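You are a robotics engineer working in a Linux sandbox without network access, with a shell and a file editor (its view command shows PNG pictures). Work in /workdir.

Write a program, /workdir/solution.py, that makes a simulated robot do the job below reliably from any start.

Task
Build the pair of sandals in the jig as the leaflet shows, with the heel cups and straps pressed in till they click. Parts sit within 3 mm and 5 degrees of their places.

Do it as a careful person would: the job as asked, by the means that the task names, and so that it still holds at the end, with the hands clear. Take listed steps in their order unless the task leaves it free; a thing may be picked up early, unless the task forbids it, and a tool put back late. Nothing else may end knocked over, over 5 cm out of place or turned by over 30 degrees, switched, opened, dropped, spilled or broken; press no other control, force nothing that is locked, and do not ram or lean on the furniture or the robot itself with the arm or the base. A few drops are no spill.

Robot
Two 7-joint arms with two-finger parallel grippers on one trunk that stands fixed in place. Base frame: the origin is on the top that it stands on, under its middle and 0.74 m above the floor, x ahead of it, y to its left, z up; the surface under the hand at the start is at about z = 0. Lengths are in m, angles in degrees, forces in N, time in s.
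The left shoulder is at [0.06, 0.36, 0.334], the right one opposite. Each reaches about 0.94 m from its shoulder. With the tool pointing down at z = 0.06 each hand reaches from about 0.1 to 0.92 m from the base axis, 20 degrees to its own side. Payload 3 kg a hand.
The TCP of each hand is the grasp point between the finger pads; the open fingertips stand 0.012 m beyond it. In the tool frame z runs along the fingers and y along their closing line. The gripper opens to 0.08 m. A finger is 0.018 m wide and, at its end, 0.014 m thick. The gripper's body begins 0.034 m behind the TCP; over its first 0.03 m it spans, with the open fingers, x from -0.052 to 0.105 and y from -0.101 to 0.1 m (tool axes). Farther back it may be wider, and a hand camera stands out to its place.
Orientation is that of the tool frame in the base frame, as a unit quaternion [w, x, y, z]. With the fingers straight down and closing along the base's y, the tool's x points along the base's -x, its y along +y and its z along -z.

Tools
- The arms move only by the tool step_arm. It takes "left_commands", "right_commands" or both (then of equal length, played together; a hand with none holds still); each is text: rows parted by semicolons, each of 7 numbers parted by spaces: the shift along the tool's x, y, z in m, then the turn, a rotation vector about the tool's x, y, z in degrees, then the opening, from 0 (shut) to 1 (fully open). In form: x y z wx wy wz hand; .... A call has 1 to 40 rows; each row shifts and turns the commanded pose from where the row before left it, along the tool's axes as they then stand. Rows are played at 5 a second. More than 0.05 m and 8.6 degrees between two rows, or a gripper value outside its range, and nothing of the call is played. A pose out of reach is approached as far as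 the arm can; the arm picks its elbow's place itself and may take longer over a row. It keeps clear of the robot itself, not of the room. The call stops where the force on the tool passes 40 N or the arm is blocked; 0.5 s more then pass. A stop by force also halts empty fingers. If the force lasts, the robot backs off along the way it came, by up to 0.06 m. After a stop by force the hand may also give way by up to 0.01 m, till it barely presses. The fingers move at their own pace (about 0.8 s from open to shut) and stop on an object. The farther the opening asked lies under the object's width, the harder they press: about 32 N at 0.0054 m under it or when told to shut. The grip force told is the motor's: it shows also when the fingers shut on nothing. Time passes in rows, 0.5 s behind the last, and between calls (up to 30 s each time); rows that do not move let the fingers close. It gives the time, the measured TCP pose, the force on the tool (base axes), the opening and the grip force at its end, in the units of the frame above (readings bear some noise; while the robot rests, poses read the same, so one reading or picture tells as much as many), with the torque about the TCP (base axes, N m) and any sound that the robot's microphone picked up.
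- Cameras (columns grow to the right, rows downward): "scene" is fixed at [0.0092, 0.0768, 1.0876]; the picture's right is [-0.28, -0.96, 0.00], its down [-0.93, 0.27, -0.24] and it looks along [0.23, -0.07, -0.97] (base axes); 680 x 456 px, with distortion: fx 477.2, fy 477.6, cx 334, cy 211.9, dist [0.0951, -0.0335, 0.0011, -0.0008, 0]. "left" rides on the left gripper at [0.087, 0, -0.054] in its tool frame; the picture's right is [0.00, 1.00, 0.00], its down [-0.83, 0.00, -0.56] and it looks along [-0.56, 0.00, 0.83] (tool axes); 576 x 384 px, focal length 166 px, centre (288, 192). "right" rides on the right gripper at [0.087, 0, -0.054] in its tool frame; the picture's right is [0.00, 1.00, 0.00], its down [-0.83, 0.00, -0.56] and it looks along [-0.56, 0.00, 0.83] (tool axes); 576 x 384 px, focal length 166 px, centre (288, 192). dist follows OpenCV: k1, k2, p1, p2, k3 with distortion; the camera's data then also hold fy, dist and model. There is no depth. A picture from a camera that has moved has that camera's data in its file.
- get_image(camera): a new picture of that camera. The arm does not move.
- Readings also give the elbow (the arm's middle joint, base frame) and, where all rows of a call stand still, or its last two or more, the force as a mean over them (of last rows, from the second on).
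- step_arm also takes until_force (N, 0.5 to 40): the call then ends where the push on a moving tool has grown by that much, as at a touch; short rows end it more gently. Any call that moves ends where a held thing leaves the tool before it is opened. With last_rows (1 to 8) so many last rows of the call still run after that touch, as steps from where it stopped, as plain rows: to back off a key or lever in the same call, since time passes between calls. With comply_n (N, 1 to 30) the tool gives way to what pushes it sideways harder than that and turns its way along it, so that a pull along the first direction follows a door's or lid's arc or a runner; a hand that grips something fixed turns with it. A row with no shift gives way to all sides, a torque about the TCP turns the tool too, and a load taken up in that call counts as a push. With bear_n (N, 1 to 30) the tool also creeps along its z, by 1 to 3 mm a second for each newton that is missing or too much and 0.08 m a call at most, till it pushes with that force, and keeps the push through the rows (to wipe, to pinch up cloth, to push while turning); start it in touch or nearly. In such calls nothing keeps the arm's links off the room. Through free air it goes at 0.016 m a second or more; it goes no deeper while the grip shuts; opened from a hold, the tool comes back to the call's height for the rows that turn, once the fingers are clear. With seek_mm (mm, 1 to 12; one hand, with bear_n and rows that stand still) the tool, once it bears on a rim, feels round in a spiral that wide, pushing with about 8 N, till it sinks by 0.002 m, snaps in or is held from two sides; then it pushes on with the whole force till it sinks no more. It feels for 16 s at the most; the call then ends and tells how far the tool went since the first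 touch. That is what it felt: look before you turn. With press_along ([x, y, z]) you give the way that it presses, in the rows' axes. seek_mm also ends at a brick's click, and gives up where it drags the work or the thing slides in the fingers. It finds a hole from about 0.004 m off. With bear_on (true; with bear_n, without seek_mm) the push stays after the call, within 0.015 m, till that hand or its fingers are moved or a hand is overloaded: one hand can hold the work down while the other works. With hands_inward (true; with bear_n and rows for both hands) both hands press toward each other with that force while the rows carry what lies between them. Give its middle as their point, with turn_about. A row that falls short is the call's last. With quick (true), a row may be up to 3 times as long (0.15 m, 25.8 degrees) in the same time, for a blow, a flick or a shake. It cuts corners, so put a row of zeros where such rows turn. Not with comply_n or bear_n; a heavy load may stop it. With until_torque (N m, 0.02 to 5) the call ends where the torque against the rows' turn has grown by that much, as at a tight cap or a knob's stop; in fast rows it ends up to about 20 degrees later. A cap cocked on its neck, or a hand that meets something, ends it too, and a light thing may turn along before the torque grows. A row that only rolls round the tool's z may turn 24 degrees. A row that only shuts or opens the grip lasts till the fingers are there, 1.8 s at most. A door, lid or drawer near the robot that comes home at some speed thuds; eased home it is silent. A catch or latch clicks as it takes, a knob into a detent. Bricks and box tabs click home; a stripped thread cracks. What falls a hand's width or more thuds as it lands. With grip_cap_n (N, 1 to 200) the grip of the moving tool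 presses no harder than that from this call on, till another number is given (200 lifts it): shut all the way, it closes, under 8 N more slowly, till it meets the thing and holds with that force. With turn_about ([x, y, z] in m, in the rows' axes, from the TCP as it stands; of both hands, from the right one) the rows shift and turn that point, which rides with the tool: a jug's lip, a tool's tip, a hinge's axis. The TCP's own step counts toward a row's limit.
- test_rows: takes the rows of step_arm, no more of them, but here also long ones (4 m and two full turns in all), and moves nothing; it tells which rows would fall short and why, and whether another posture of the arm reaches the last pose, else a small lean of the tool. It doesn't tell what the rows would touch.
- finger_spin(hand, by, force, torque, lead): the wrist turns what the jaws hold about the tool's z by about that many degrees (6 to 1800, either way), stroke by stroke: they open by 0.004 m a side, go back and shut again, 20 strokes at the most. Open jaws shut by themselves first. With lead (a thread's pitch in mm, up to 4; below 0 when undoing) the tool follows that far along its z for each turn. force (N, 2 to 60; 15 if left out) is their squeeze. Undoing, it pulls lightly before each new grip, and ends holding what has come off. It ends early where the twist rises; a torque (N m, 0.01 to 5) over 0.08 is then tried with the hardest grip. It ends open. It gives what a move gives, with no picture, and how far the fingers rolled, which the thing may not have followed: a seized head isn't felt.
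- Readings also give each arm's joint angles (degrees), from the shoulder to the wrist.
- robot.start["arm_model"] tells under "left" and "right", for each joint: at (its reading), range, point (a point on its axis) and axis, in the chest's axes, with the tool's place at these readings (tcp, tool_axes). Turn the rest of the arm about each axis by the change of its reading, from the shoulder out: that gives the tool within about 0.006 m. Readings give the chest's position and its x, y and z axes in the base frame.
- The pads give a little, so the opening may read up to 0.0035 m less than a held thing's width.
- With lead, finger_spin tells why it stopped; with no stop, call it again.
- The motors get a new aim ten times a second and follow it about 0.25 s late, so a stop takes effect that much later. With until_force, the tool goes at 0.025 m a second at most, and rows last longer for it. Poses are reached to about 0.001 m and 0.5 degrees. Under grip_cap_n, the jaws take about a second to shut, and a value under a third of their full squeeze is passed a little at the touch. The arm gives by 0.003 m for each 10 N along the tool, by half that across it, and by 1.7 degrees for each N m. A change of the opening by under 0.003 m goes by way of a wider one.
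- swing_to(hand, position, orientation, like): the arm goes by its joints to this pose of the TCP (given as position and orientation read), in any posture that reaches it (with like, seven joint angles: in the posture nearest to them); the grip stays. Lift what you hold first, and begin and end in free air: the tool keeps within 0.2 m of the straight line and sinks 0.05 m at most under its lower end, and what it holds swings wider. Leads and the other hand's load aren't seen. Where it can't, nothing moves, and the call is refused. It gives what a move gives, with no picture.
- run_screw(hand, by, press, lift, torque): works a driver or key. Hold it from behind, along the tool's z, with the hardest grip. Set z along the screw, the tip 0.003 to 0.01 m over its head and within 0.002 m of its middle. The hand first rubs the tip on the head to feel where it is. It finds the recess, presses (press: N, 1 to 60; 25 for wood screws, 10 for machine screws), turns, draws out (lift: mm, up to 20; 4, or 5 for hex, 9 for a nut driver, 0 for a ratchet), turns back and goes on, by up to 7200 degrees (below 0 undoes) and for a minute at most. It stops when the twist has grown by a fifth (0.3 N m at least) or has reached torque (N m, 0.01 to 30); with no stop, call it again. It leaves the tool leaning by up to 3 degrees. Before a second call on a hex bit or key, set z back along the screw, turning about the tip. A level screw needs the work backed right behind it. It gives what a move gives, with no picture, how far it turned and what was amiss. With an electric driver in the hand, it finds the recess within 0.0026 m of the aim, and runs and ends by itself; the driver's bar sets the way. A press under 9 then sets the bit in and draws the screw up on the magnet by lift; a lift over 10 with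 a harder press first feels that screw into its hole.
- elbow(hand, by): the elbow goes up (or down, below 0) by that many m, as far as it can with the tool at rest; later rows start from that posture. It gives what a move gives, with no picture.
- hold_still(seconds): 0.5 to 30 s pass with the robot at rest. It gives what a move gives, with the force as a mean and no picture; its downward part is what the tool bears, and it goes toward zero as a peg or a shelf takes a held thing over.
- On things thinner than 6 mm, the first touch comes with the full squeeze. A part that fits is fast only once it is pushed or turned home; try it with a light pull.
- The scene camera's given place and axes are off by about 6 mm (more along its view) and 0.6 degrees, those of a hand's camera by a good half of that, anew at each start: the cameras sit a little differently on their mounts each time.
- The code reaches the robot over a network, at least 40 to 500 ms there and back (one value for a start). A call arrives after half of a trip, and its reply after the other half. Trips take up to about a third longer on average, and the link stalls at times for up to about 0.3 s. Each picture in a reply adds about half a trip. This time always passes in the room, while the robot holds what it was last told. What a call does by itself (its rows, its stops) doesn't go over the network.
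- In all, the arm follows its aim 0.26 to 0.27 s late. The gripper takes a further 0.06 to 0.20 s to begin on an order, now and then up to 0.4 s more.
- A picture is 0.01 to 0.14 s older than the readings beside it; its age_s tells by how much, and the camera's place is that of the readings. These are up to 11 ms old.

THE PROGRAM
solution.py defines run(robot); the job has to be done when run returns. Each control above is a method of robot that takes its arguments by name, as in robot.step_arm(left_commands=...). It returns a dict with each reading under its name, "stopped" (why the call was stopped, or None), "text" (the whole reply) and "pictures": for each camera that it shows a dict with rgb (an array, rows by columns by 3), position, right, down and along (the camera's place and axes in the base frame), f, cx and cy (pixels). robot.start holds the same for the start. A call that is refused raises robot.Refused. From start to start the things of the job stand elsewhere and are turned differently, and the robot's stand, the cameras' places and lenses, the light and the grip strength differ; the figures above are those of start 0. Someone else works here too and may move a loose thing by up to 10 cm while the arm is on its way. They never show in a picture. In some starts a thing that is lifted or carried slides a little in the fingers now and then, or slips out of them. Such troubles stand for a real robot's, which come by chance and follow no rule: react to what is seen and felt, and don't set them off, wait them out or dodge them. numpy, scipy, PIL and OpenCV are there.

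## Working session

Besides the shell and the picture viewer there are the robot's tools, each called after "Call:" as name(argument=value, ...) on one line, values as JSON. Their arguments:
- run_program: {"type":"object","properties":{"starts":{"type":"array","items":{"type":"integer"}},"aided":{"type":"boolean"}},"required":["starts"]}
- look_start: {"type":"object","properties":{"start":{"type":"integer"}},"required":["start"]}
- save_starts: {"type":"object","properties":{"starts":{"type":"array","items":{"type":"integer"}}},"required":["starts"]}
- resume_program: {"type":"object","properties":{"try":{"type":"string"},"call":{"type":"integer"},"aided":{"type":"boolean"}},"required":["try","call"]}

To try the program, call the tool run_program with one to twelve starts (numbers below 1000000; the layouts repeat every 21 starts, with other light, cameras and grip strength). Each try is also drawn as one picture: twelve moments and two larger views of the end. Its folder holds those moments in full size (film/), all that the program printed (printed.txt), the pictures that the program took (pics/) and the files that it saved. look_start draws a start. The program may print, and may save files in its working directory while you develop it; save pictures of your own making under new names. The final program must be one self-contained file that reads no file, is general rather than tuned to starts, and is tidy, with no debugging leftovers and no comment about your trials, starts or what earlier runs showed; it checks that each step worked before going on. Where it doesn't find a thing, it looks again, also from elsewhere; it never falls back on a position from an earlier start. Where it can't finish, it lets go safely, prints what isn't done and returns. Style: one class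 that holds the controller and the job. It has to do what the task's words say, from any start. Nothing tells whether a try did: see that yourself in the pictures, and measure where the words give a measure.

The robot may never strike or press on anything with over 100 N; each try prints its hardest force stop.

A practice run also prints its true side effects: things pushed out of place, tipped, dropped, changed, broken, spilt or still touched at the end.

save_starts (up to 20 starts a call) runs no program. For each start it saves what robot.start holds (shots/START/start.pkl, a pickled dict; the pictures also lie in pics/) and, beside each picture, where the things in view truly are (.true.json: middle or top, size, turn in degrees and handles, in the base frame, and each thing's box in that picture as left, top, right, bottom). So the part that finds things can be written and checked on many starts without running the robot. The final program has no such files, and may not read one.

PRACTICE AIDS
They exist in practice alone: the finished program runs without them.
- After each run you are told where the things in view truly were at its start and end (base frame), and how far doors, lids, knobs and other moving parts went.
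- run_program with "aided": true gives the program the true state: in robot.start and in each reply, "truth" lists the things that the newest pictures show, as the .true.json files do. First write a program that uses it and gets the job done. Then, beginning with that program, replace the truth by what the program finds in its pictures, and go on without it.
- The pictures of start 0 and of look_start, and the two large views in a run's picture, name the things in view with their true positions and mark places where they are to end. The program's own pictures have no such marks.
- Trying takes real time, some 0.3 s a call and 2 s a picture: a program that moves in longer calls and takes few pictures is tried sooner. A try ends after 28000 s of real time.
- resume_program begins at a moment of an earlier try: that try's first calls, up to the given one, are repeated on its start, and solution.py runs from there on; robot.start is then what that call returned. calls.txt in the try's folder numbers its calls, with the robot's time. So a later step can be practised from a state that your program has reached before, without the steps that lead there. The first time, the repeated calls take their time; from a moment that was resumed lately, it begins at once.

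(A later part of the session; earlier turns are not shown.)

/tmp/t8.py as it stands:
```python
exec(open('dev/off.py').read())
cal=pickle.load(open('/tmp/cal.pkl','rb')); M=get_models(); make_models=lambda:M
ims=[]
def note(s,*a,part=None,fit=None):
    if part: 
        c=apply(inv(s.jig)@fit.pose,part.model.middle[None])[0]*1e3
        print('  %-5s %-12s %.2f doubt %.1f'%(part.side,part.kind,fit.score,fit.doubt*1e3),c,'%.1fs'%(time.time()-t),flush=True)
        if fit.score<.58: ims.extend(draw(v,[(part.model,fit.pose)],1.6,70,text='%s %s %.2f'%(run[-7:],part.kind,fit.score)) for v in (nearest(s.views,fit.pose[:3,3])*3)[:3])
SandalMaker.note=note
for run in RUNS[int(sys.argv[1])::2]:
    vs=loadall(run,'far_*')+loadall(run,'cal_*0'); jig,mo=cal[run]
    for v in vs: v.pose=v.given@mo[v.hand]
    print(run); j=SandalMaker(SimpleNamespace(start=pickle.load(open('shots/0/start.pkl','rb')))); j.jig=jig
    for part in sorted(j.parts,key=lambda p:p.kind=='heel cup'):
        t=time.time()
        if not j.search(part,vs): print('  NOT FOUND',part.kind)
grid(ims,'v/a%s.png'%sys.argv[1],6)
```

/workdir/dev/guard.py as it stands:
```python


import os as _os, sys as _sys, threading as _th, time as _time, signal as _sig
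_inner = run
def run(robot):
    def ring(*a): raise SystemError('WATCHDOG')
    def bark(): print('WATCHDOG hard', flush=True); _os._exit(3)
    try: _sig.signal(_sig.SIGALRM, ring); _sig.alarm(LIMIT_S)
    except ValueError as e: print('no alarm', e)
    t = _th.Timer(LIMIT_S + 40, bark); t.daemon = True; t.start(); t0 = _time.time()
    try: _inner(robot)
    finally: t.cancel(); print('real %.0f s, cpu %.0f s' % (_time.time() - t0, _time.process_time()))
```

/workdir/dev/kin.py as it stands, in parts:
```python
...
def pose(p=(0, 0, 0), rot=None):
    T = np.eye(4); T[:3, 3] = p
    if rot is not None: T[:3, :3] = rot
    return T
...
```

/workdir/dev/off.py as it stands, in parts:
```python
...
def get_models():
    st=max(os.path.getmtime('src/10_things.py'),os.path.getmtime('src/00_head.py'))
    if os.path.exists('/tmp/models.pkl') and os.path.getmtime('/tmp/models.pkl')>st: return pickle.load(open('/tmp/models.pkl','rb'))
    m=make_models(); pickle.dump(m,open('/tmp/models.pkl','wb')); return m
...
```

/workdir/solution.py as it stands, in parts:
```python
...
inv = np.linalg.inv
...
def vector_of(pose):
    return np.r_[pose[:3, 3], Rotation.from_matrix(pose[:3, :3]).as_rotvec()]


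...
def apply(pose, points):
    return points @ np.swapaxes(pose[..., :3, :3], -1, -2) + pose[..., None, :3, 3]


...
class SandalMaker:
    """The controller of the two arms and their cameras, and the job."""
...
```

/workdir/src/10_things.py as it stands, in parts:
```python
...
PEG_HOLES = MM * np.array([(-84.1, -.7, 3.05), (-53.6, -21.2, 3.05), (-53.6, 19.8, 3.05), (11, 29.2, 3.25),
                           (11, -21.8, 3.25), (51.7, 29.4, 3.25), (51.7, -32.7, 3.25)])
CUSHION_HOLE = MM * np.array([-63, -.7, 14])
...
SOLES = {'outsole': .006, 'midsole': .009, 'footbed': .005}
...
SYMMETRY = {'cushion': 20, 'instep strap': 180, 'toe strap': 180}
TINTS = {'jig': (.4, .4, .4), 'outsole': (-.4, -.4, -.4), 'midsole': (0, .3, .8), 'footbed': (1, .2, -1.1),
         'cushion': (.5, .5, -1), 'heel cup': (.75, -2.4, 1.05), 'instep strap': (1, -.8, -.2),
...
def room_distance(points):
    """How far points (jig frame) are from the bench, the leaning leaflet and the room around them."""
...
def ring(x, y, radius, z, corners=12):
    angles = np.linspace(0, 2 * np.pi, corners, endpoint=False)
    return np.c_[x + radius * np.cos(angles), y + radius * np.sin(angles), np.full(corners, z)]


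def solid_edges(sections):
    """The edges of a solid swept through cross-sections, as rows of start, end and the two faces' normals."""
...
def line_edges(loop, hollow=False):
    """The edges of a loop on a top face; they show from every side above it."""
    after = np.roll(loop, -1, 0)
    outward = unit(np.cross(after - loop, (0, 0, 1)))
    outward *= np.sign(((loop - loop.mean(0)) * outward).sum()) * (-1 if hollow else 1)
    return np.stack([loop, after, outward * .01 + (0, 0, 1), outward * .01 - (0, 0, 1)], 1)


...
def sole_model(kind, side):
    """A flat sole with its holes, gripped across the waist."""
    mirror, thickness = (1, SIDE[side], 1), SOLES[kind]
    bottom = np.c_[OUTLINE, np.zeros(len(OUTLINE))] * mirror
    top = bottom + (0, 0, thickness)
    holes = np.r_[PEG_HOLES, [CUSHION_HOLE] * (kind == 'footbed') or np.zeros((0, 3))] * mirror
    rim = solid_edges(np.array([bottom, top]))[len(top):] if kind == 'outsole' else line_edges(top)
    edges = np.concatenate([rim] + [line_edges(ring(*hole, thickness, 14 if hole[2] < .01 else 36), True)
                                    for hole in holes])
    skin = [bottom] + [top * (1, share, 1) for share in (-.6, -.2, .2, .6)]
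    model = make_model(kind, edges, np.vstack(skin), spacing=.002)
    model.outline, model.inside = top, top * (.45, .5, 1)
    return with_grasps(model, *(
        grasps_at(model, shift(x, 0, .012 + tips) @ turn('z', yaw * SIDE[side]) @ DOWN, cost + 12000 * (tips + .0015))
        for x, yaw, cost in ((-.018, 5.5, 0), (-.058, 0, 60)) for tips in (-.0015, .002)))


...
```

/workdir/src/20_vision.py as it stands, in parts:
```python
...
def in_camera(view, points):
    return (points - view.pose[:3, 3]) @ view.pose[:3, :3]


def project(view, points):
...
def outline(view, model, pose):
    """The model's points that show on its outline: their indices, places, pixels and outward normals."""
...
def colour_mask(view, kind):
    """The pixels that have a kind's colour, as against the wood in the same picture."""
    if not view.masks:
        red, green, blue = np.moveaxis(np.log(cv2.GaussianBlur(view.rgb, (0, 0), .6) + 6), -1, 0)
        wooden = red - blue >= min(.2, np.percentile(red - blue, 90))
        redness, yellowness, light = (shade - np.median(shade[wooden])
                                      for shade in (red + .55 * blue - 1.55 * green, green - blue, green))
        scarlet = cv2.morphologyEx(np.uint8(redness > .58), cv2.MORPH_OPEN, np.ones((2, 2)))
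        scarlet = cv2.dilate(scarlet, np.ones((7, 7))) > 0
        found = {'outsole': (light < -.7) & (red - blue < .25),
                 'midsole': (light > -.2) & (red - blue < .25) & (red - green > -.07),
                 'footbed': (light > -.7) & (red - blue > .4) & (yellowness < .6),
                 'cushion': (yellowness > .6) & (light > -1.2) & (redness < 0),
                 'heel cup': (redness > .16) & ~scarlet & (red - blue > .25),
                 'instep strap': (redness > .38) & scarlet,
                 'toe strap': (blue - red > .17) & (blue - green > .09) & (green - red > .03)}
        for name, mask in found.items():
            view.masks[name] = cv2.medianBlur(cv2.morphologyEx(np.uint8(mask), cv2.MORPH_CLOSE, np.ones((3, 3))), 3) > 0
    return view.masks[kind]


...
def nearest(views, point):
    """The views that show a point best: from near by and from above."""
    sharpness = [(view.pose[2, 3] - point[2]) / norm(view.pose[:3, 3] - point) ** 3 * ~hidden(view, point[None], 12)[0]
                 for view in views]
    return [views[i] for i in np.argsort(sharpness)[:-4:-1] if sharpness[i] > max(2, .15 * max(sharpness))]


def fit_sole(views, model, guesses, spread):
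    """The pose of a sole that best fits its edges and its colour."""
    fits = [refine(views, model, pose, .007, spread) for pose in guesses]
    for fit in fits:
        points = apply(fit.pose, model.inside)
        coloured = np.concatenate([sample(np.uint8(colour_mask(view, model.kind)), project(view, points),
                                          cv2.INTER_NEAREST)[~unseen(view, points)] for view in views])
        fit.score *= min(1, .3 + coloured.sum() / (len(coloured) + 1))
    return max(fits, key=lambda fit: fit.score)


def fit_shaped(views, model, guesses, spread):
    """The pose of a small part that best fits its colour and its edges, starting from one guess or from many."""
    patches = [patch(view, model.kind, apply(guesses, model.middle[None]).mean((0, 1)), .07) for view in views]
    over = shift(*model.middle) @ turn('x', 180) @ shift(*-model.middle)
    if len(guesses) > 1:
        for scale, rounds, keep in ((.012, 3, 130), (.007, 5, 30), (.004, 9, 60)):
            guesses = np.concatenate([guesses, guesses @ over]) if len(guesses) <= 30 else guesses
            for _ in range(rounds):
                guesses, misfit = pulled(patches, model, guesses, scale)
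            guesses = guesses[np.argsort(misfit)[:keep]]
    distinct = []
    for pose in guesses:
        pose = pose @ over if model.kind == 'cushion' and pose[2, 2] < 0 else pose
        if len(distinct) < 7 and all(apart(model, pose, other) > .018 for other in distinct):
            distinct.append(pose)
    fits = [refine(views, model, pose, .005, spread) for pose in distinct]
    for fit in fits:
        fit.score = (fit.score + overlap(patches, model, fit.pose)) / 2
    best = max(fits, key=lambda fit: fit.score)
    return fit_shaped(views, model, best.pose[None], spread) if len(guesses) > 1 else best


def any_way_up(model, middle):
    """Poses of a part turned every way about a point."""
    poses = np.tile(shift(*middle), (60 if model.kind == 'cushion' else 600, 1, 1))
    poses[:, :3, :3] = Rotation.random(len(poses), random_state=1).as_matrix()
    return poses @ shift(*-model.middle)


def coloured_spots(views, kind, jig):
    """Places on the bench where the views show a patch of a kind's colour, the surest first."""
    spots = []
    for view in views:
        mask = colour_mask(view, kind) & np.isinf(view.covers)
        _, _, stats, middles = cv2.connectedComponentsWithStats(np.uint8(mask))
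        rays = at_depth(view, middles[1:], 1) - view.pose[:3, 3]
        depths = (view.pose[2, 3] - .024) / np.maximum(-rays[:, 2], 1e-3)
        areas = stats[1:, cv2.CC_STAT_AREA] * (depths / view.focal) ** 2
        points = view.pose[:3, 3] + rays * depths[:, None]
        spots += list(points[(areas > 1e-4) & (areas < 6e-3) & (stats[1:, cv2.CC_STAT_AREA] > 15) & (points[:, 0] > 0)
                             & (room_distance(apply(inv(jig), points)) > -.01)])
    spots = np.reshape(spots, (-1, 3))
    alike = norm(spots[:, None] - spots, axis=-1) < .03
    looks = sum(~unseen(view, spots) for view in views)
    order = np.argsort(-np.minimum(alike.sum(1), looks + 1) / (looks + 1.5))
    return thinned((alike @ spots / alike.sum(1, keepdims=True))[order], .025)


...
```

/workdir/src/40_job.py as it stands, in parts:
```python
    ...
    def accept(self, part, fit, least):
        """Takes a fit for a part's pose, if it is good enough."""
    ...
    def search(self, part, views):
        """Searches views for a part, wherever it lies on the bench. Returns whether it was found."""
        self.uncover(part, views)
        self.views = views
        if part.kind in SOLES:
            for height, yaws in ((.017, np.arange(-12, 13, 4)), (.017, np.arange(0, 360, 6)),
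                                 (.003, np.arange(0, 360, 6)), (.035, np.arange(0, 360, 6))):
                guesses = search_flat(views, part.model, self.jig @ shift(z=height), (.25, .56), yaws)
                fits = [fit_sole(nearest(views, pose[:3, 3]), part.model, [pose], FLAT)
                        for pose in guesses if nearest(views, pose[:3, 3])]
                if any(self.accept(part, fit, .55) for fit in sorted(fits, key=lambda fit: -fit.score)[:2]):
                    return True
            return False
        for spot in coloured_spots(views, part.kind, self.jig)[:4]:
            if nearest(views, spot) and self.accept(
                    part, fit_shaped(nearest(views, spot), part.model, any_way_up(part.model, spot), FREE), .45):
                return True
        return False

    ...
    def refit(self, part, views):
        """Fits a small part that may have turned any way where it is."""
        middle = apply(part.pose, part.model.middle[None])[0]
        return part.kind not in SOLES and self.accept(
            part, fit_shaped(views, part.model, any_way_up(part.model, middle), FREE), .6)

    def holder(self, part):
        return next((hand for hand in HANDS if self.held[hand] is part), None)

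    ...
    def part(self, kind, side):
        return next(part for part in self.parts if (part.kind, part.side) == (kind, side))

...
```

View /workdir/v/a.png

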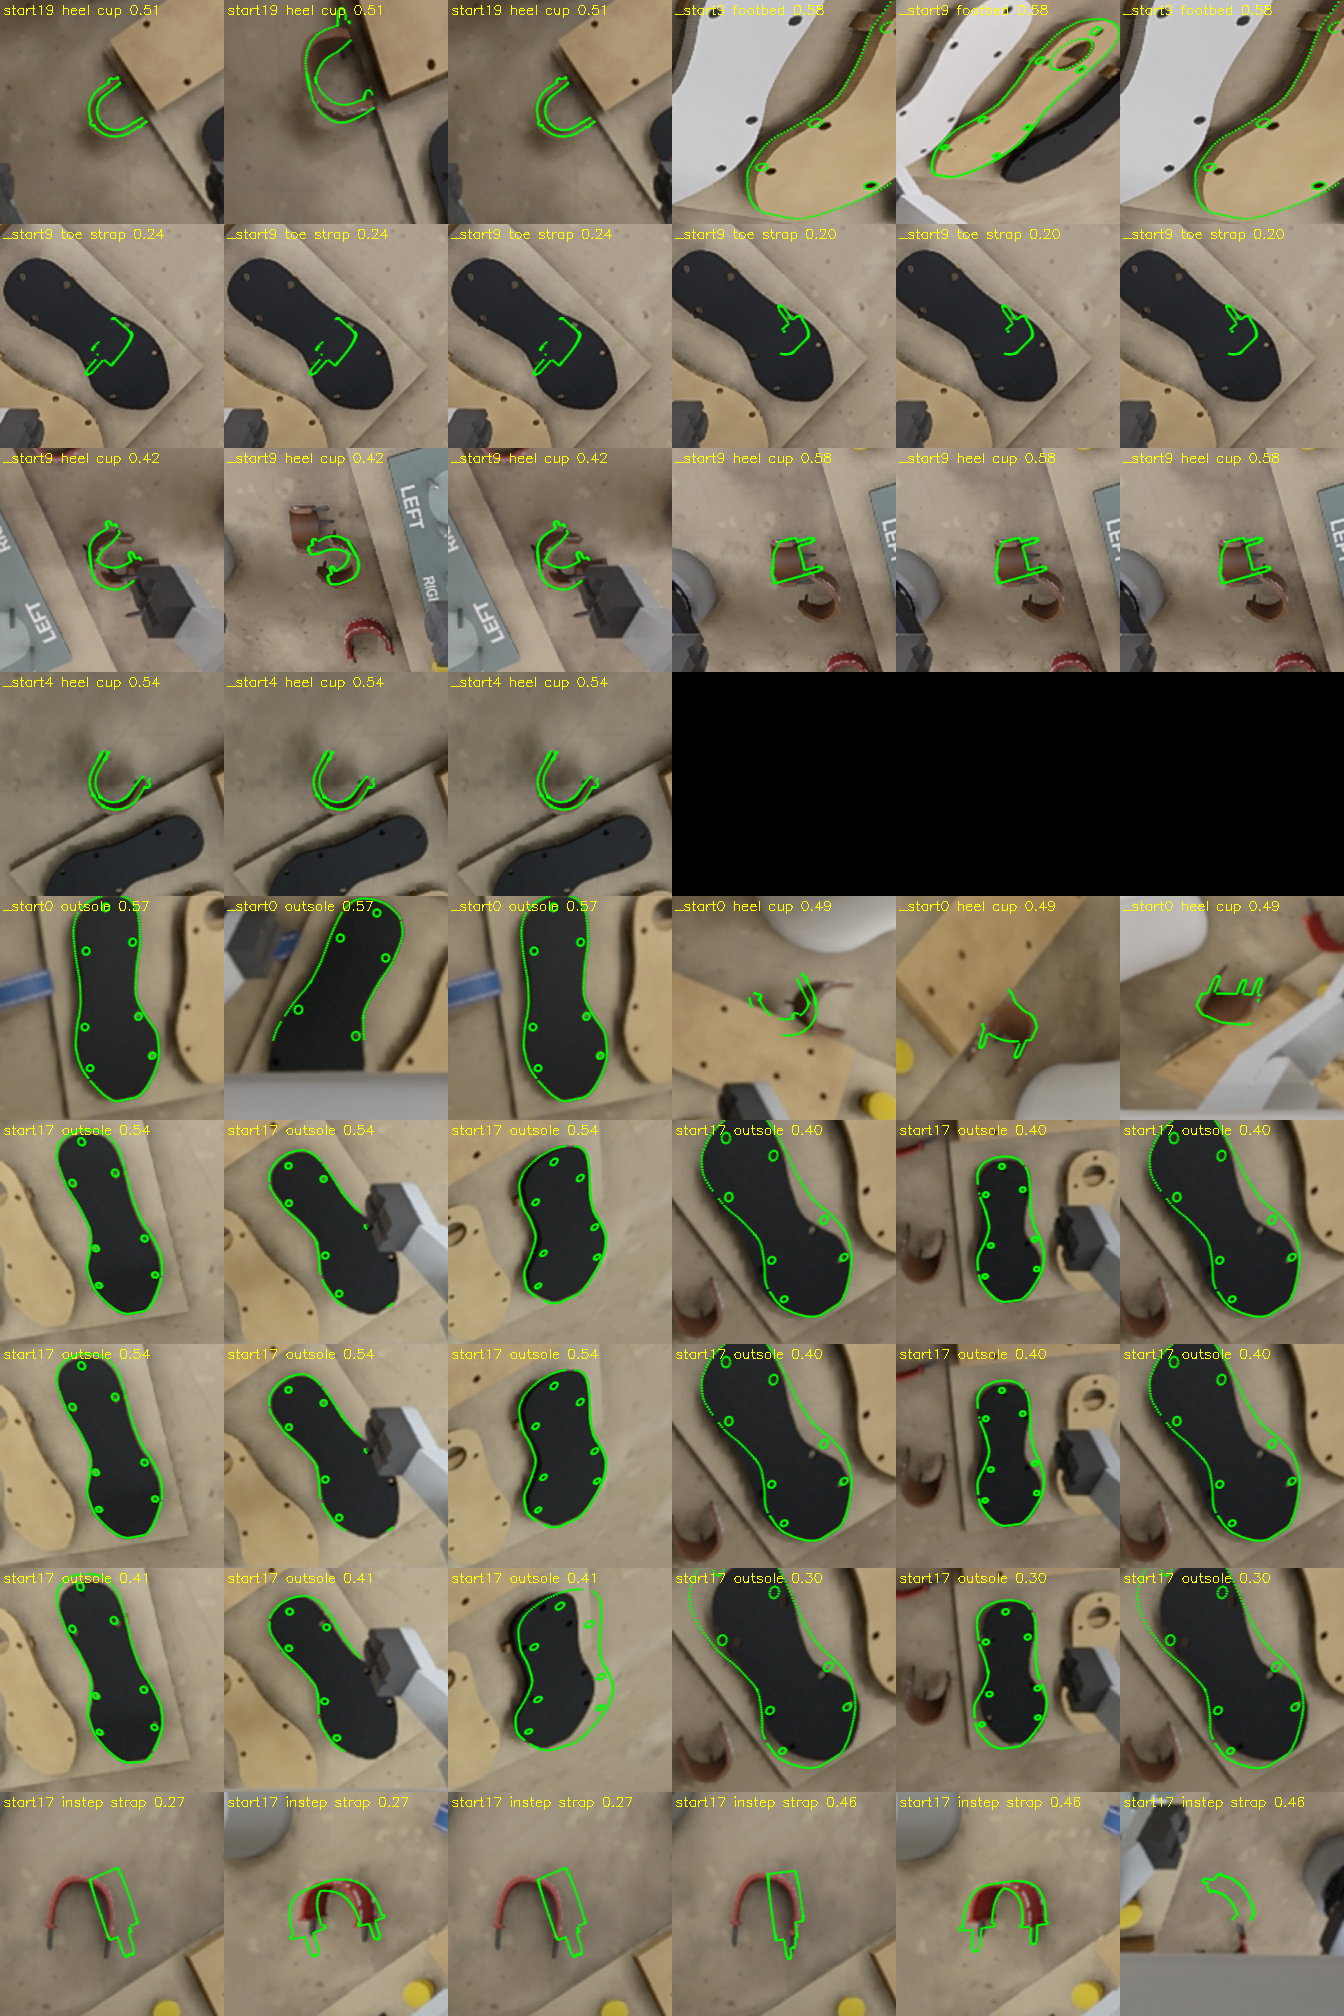

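```bash
cd /workdir; python3 - <<'E'
p='src/20_vision.py'; s=open(p).read()
s=s.replace("(blue - red > .17) & (blue - green > .09) & (green - red > .03)}","(blue - red > .17) & (blue - green > .09) & (green - red > .03)\n                 & (np.exp(blue) - np.exp(red) > 12)}")
s=s.replace("depths = (view.pose[2, 3] - .024) /","depths = (view.pose[2, 3] - .033) /")
s=s.replace("def fit_shaped(views, model, guesses, spread):","def fit_shaped(views, model, guesses, spread, jig=None):")
s=s.replace("""            guesses = guesses[np.argsort(misfit)[:keep]]
    distinct""","""            guesses = guesses[np.argsort(misfit + .08 * unrest(model, guesses, jig))[:keep]]
    distinct""")
s=s.replace("best = max(fits, key=lambda fit: fit.score)\n    return fit_shaped","best = max(fits, key=lambda fit: fit.score - .1 * unrest(model, fit.pose, jig))\n    return fit_shaped")
s=s.replace("def fit_sole(",'''def unrest(model, poses, jig):
    """How far, from 0 to 1, poses are from lying on the bench: sunk into it or floating over it."""
    if jig is None:
        return 0
    gaps = room_distance(apply(inv(jig) @ poses, np.vstack([model.body, model.tips])))
    sunk = np.maximum(-gaps[..., :len(model.body)].min(-1), -apply(inv(jig) @ poses, model.cloud)[..., 2].min(-1))
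    return np.clip((np.maximum(sunk, gaps.min(-1)) - .002) / .008, 0, 1)


def fit_sole(''')
open(p,'w').write(s)
p='src/10_things.py'; s=open(p).read()
s=s.replace("'footbed': (1, .2, -1.1)","'footbed': (1, .2, -.8)")
old=s[s.index("    holes = np.r_[PEG_HOLES"):s.index("    skin = [bottom]")]
s=s.replace(old,'''    holes = {'outsole': [], 'midsole': PEG_HOLES, 'footbed': [*PEG_HOLES, CUSHION_HOLE]}[kind]
    rim = solid_edges(np.array([bottom, top]))[len(top):] if kind == 'outsole' else line_edges(top)
    edges = np.concatenate([rim] + [line_edges(ring(*hole * mirror, thickness, 14 if hole[2] < .01 else 36), True)
                                    for hole in holes])
''')
open(p,'w').write(s)
p='src/40_job.py'; s=open(p).read()
s=s.replace("""            if nearest(views, spot) and self.accept(
                    part, fit_shaped(nearest(views, spot), part.model, any_way_up(part.model, spot), FREE), .45):""","""            if nearest(views, spot) and self.accept(part, fit_shaped(
                    nearest(views, spot), part.model, any_way_up(part.model, spot), FREE, self.jig), .45):""")
s=s.replace("""        return part.kind not in SOLES and self.accept(
            part, fit_shaped(views, part.model, any_way_up(part.model, middle), FREE), .6)""","""        return part.kind not in SOLES and self.accept(part, fit_shaped(
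            views, part.model, any_way_up(part.model, middle), FREE, None if self.holder(part) else self.jig), .6)""")
open(p,'w').write(s)
E
cat > dev/log.py <<'E'


import pickle as _pk, time as _tm, traceback as _tb
np.set_printoptions(precision=4, suppress=True, linewidth=200)
_n = [0]; _t0 = _tm.time()
def _draw(v, model, pose, text):
    c = apply(pose, model.middle[None])[0]; half = int(np.clip((.12 if model.kind in SOLES else .06) * v.focal / max(in_camera(v, c)[2], .03), 30, 190))
    u0 = np.clip(np.round(project(v, c)).astype(int) - half, 0, v.size - 2 * half); S = 150 / half
    im = cv2.resize((255 * (np.clip(v.rgb[u0[1]:u0[1] + 2 * half, u0[0]:u0[0] + 2 * half, ::-1], 0, 255) / 255.) ** .7).astype(np.uint8), (300, 300), interpolation=cv2.INTER_CUBIC)
    for q in np.clip((outline(v, model, pose)[2] - u0 + .5) * S - .5, -99, 999): cv2.circle(im, tuple(int(x) for x in np.round(q * 16)), 8, (0, 255, 0), -1, cv2.LINE_AA, 4)
    cv2.putText(im, text, (3, 14), 0, .45, (0, 255, 255), 1)
    return im
def _note(s, *a, part=None, fit=None):
    tag = ''
    if fit is not None:
        _n[0] += 1; tag = 'f%03d' % _n[0]
        vs = s.views if len(s.views) <= 3 else nearest(s.views, fit.pose[:3, 3])
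        if vs: cv2.imwrite(tag + '.jpg', np.hstack([_draw(v, part.model, fit.pose, '%s %s %s %.2f' % (tag, v.hand[0], part.kind, fit.score)) for v in vs]))
        if fit.score < .62 or KEEP:
            with open(tag + '.pkl', 'wb') as f: _pk.dump({'views': [{k: (np.round(x).astype(np.uint8) if k == 'rgb' else x) for k, x in vars(v).items() if k not in ('masks', 'covers')} for v in vs], 'kind': part.kind, 'side': part.side, 'from': part.pose, 'to': fit.pose, 'jig': s.jig, 'parts': [(p.kind, p.side, p.pose, p.known) for p in s.parts]}, f)
        a += (np.round(vector_of(inv(s.jig) @ fit.pose) * [1e3, 1e3, 1e3, 57.3, 57.3, 57.3], 1),)
    print('%5.0f c%d %s' % (s.state['time_s'], _calls[0], tag), *['%.4g' % x if isinstance(x, float) else x for x in a], flush=True)
SandalMaker.note = _note
_calls = [0]
class _Counted:
    def __init__(s, r): s._r = r; s.start = r.start; s.Refused = r.Refused
    def __getattr__(s, k):
        def call(**a):
            _calls[0] += 1
            try: out = getattr(s._r, k)(**a)
            except s._r.Refused as e: print('      refused c%d' % _calls[0], k, str(e)[:110], np.round(a.get('like', []))); raise
            if out.get('stopped') or out.get('heard'): print('      c%d %s stopped=%s heard=%s' % (_calls[0], k, str(out.get('stopped'))[:150], out.get('heard')))
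            return out
        return call
KEEP = False
def run(robot):
    SandalMaker(_Counted(robot)).run()
E
cat > dev/mk.sh <<'E'
#!/bin/bash
# mk.sh limit [extra files]
cd /workdir; L=$1; shift
(cat src/*.py dev/log.py "$@"; echo "LIMIT_S = $L"; cat dev/guard.py) > solution.py; python3 -c "import solution"
E
chmod +x dev/mk.sh; python3 -m pyflakes --version 2>/dev/null; export OMP_NUM_THREADS=1 OPENBLAS_NUM_THREADS=1; python3 -c "exec(open('dev/off.py').read()); get_models()"; (timeout 500 python3 /tmp/t8.py 0 > /tmp/o0 2>&1 & timeout 500 python3 /tmp/t8.py 1 > /tmp/o1 2>&1; wait); cat /tmp/o0 /tmp/o1 | grep -E "runs|cup|outsole|NOT|0\.[0-5][0-9] doubt|Error|line"
```

```text
runs/013_start19
  left  outsole      0.81 doubt 0.5 [ 46.28 375.36  17.58] 2.7s
  right outsole      0.93 doubt 2.6 [  44.81 -375.54   18.89] 2.2s
  right toe strap    0.46 doubt 0.7 [-188.45  234.24   13.29] 3.2s
  left  heel cup     0.73 doubt 0.6 [-116.    230.77   44.14] 4.0s
  right heel cup     0.54 doubt 1.1 [ -96.33 -454.52   28.17] 2.0s
runs/013_start9
  left  outsole      0.94 doubt 2.3 [ 44.   375.53  19.23] 2.3s
  right outsole      0.86 doubt 0.3 [  45.11 -375.81   19.35] 2.3s
  left  heel cup     0.67 doubt 0.8 [-193.78   17.17   34.21] 2.4s
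  right heel cup     0.63 doubt 6.1 [-217.91   62.11   32.81] 1.2s
runs/014_start13
  left  outsole      0.89 doubt 1.1 [ 45.62 374.94  18.76] 2.3s
  right outsole      0.89 doubt 0.5 [  44.84 -375.61   19.59] 2.0s
  left  heel cup     0.78 doubt 0.6 [-115.78  229.86   45.16] 3.4s
  right heel cup     0.80 doubt 0.6 [-134.47 -457.24   33.98] 3.5s
runs/014_start4
  left  outsole      0.84 doubt 0.9 [ 45.63 374.7   17.87] 1.8s
  right outsole      0.86 doubt 1.3 [  45.27 -375.23   20.15] 2.0s
  left  heel cup     0.62 doubt 2.6 [   9.26 -456.83   33.21] 1.2s
  right heel cup     0.66 doubt 0.6 [-209.97  362.26   33.51] 3.8s
runs/013_start6
  left  outsole      0.88 doubt 0.5 [ 45.36 375.19  19.47] 3.0s
  right outsole      0.91 doubt 1.2 [  45.56 -375.97   18.92] 2.5s
  left  heel cup     0.76 doubt 0.5 [-184.52 -165.65   33.77] 3.8s
  right heel cup     0.79 doubt 0.5 [-181.21  318.49   34.41] 3.3s
runs/014_start0
  left  outsole      0.72 doubt 0.6 [ 45.14 374.39  18.29] 2.2s
  right outsole      0.81 doubt 1.3 [  46.29 -376.03   17.83] 1.9s
  left  heel cup     0.67 doubt 0.6 [-182.8   287.18   33.87] 2.7s
  right heel cup     0.67 doubt 0.7 [-171.42 -233.84   35.87] 4.1s
runs/014_start17
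  left  outsole      0.63 doubt 0.5 [ 48.13 376.56  19.91] 2.6s
  right outsole      0.71 doubt 1.4 [  42.29 -376.     18.62] 2.2s
  right footbed      0.49 doubt 0.3 [  43.72 -277.14   17.91] 2.5s
  right footbed      0.43 doubt 0.6 [ 47.23 277.7   19.18] 2.6s
  right footbed      0.49 doubt 0.3 [  43.72 -277.14   17.91] 5.4s
  right footbed      0.43 doubt 0.6 [ 47.54 277.72  18.88] 5.4s
  right footbed      0.25 doubt 1.9 [-152.19 -453.01    9.22] 8.7s
  right footbed      0.22 doubt 0.9 [-204.57 -278.67    1.62] 8.7s
  right footbed      0.26 doubt 0.8 [ 49.99 298.95  34.01] 11.8s
  right footbed      0.24 doubt 0.5 [  35.09 -286.59   34.18] 11.8s
  NOT FOUND footbed
  left  cushion      0.58 doubt 2.8 [-116.11 -154.7    21.76] 1.4s
  left  instep strap 0.23 doubt 1.2 [-221.76  166.54   40.44] 3.5s
  right instep strap 0.23 doubt 1.2 [-221.76  166.54   40.44] 3.3s
  right instep strap 0.45 doubt 0.9 [-223.64  154.12   20.43] 6.1s
  right toe strap    0.59 doubt 1.0 [-199.87 -363.77    8.28] 1.8s
  left  heel cup     0.60 doubt 0.7 [-166.75  -56.04   36.03] 3.7s
  right heel cup     0.66 doubt 1.4 [  41.32 -469.84   37.34] 2.3s
```

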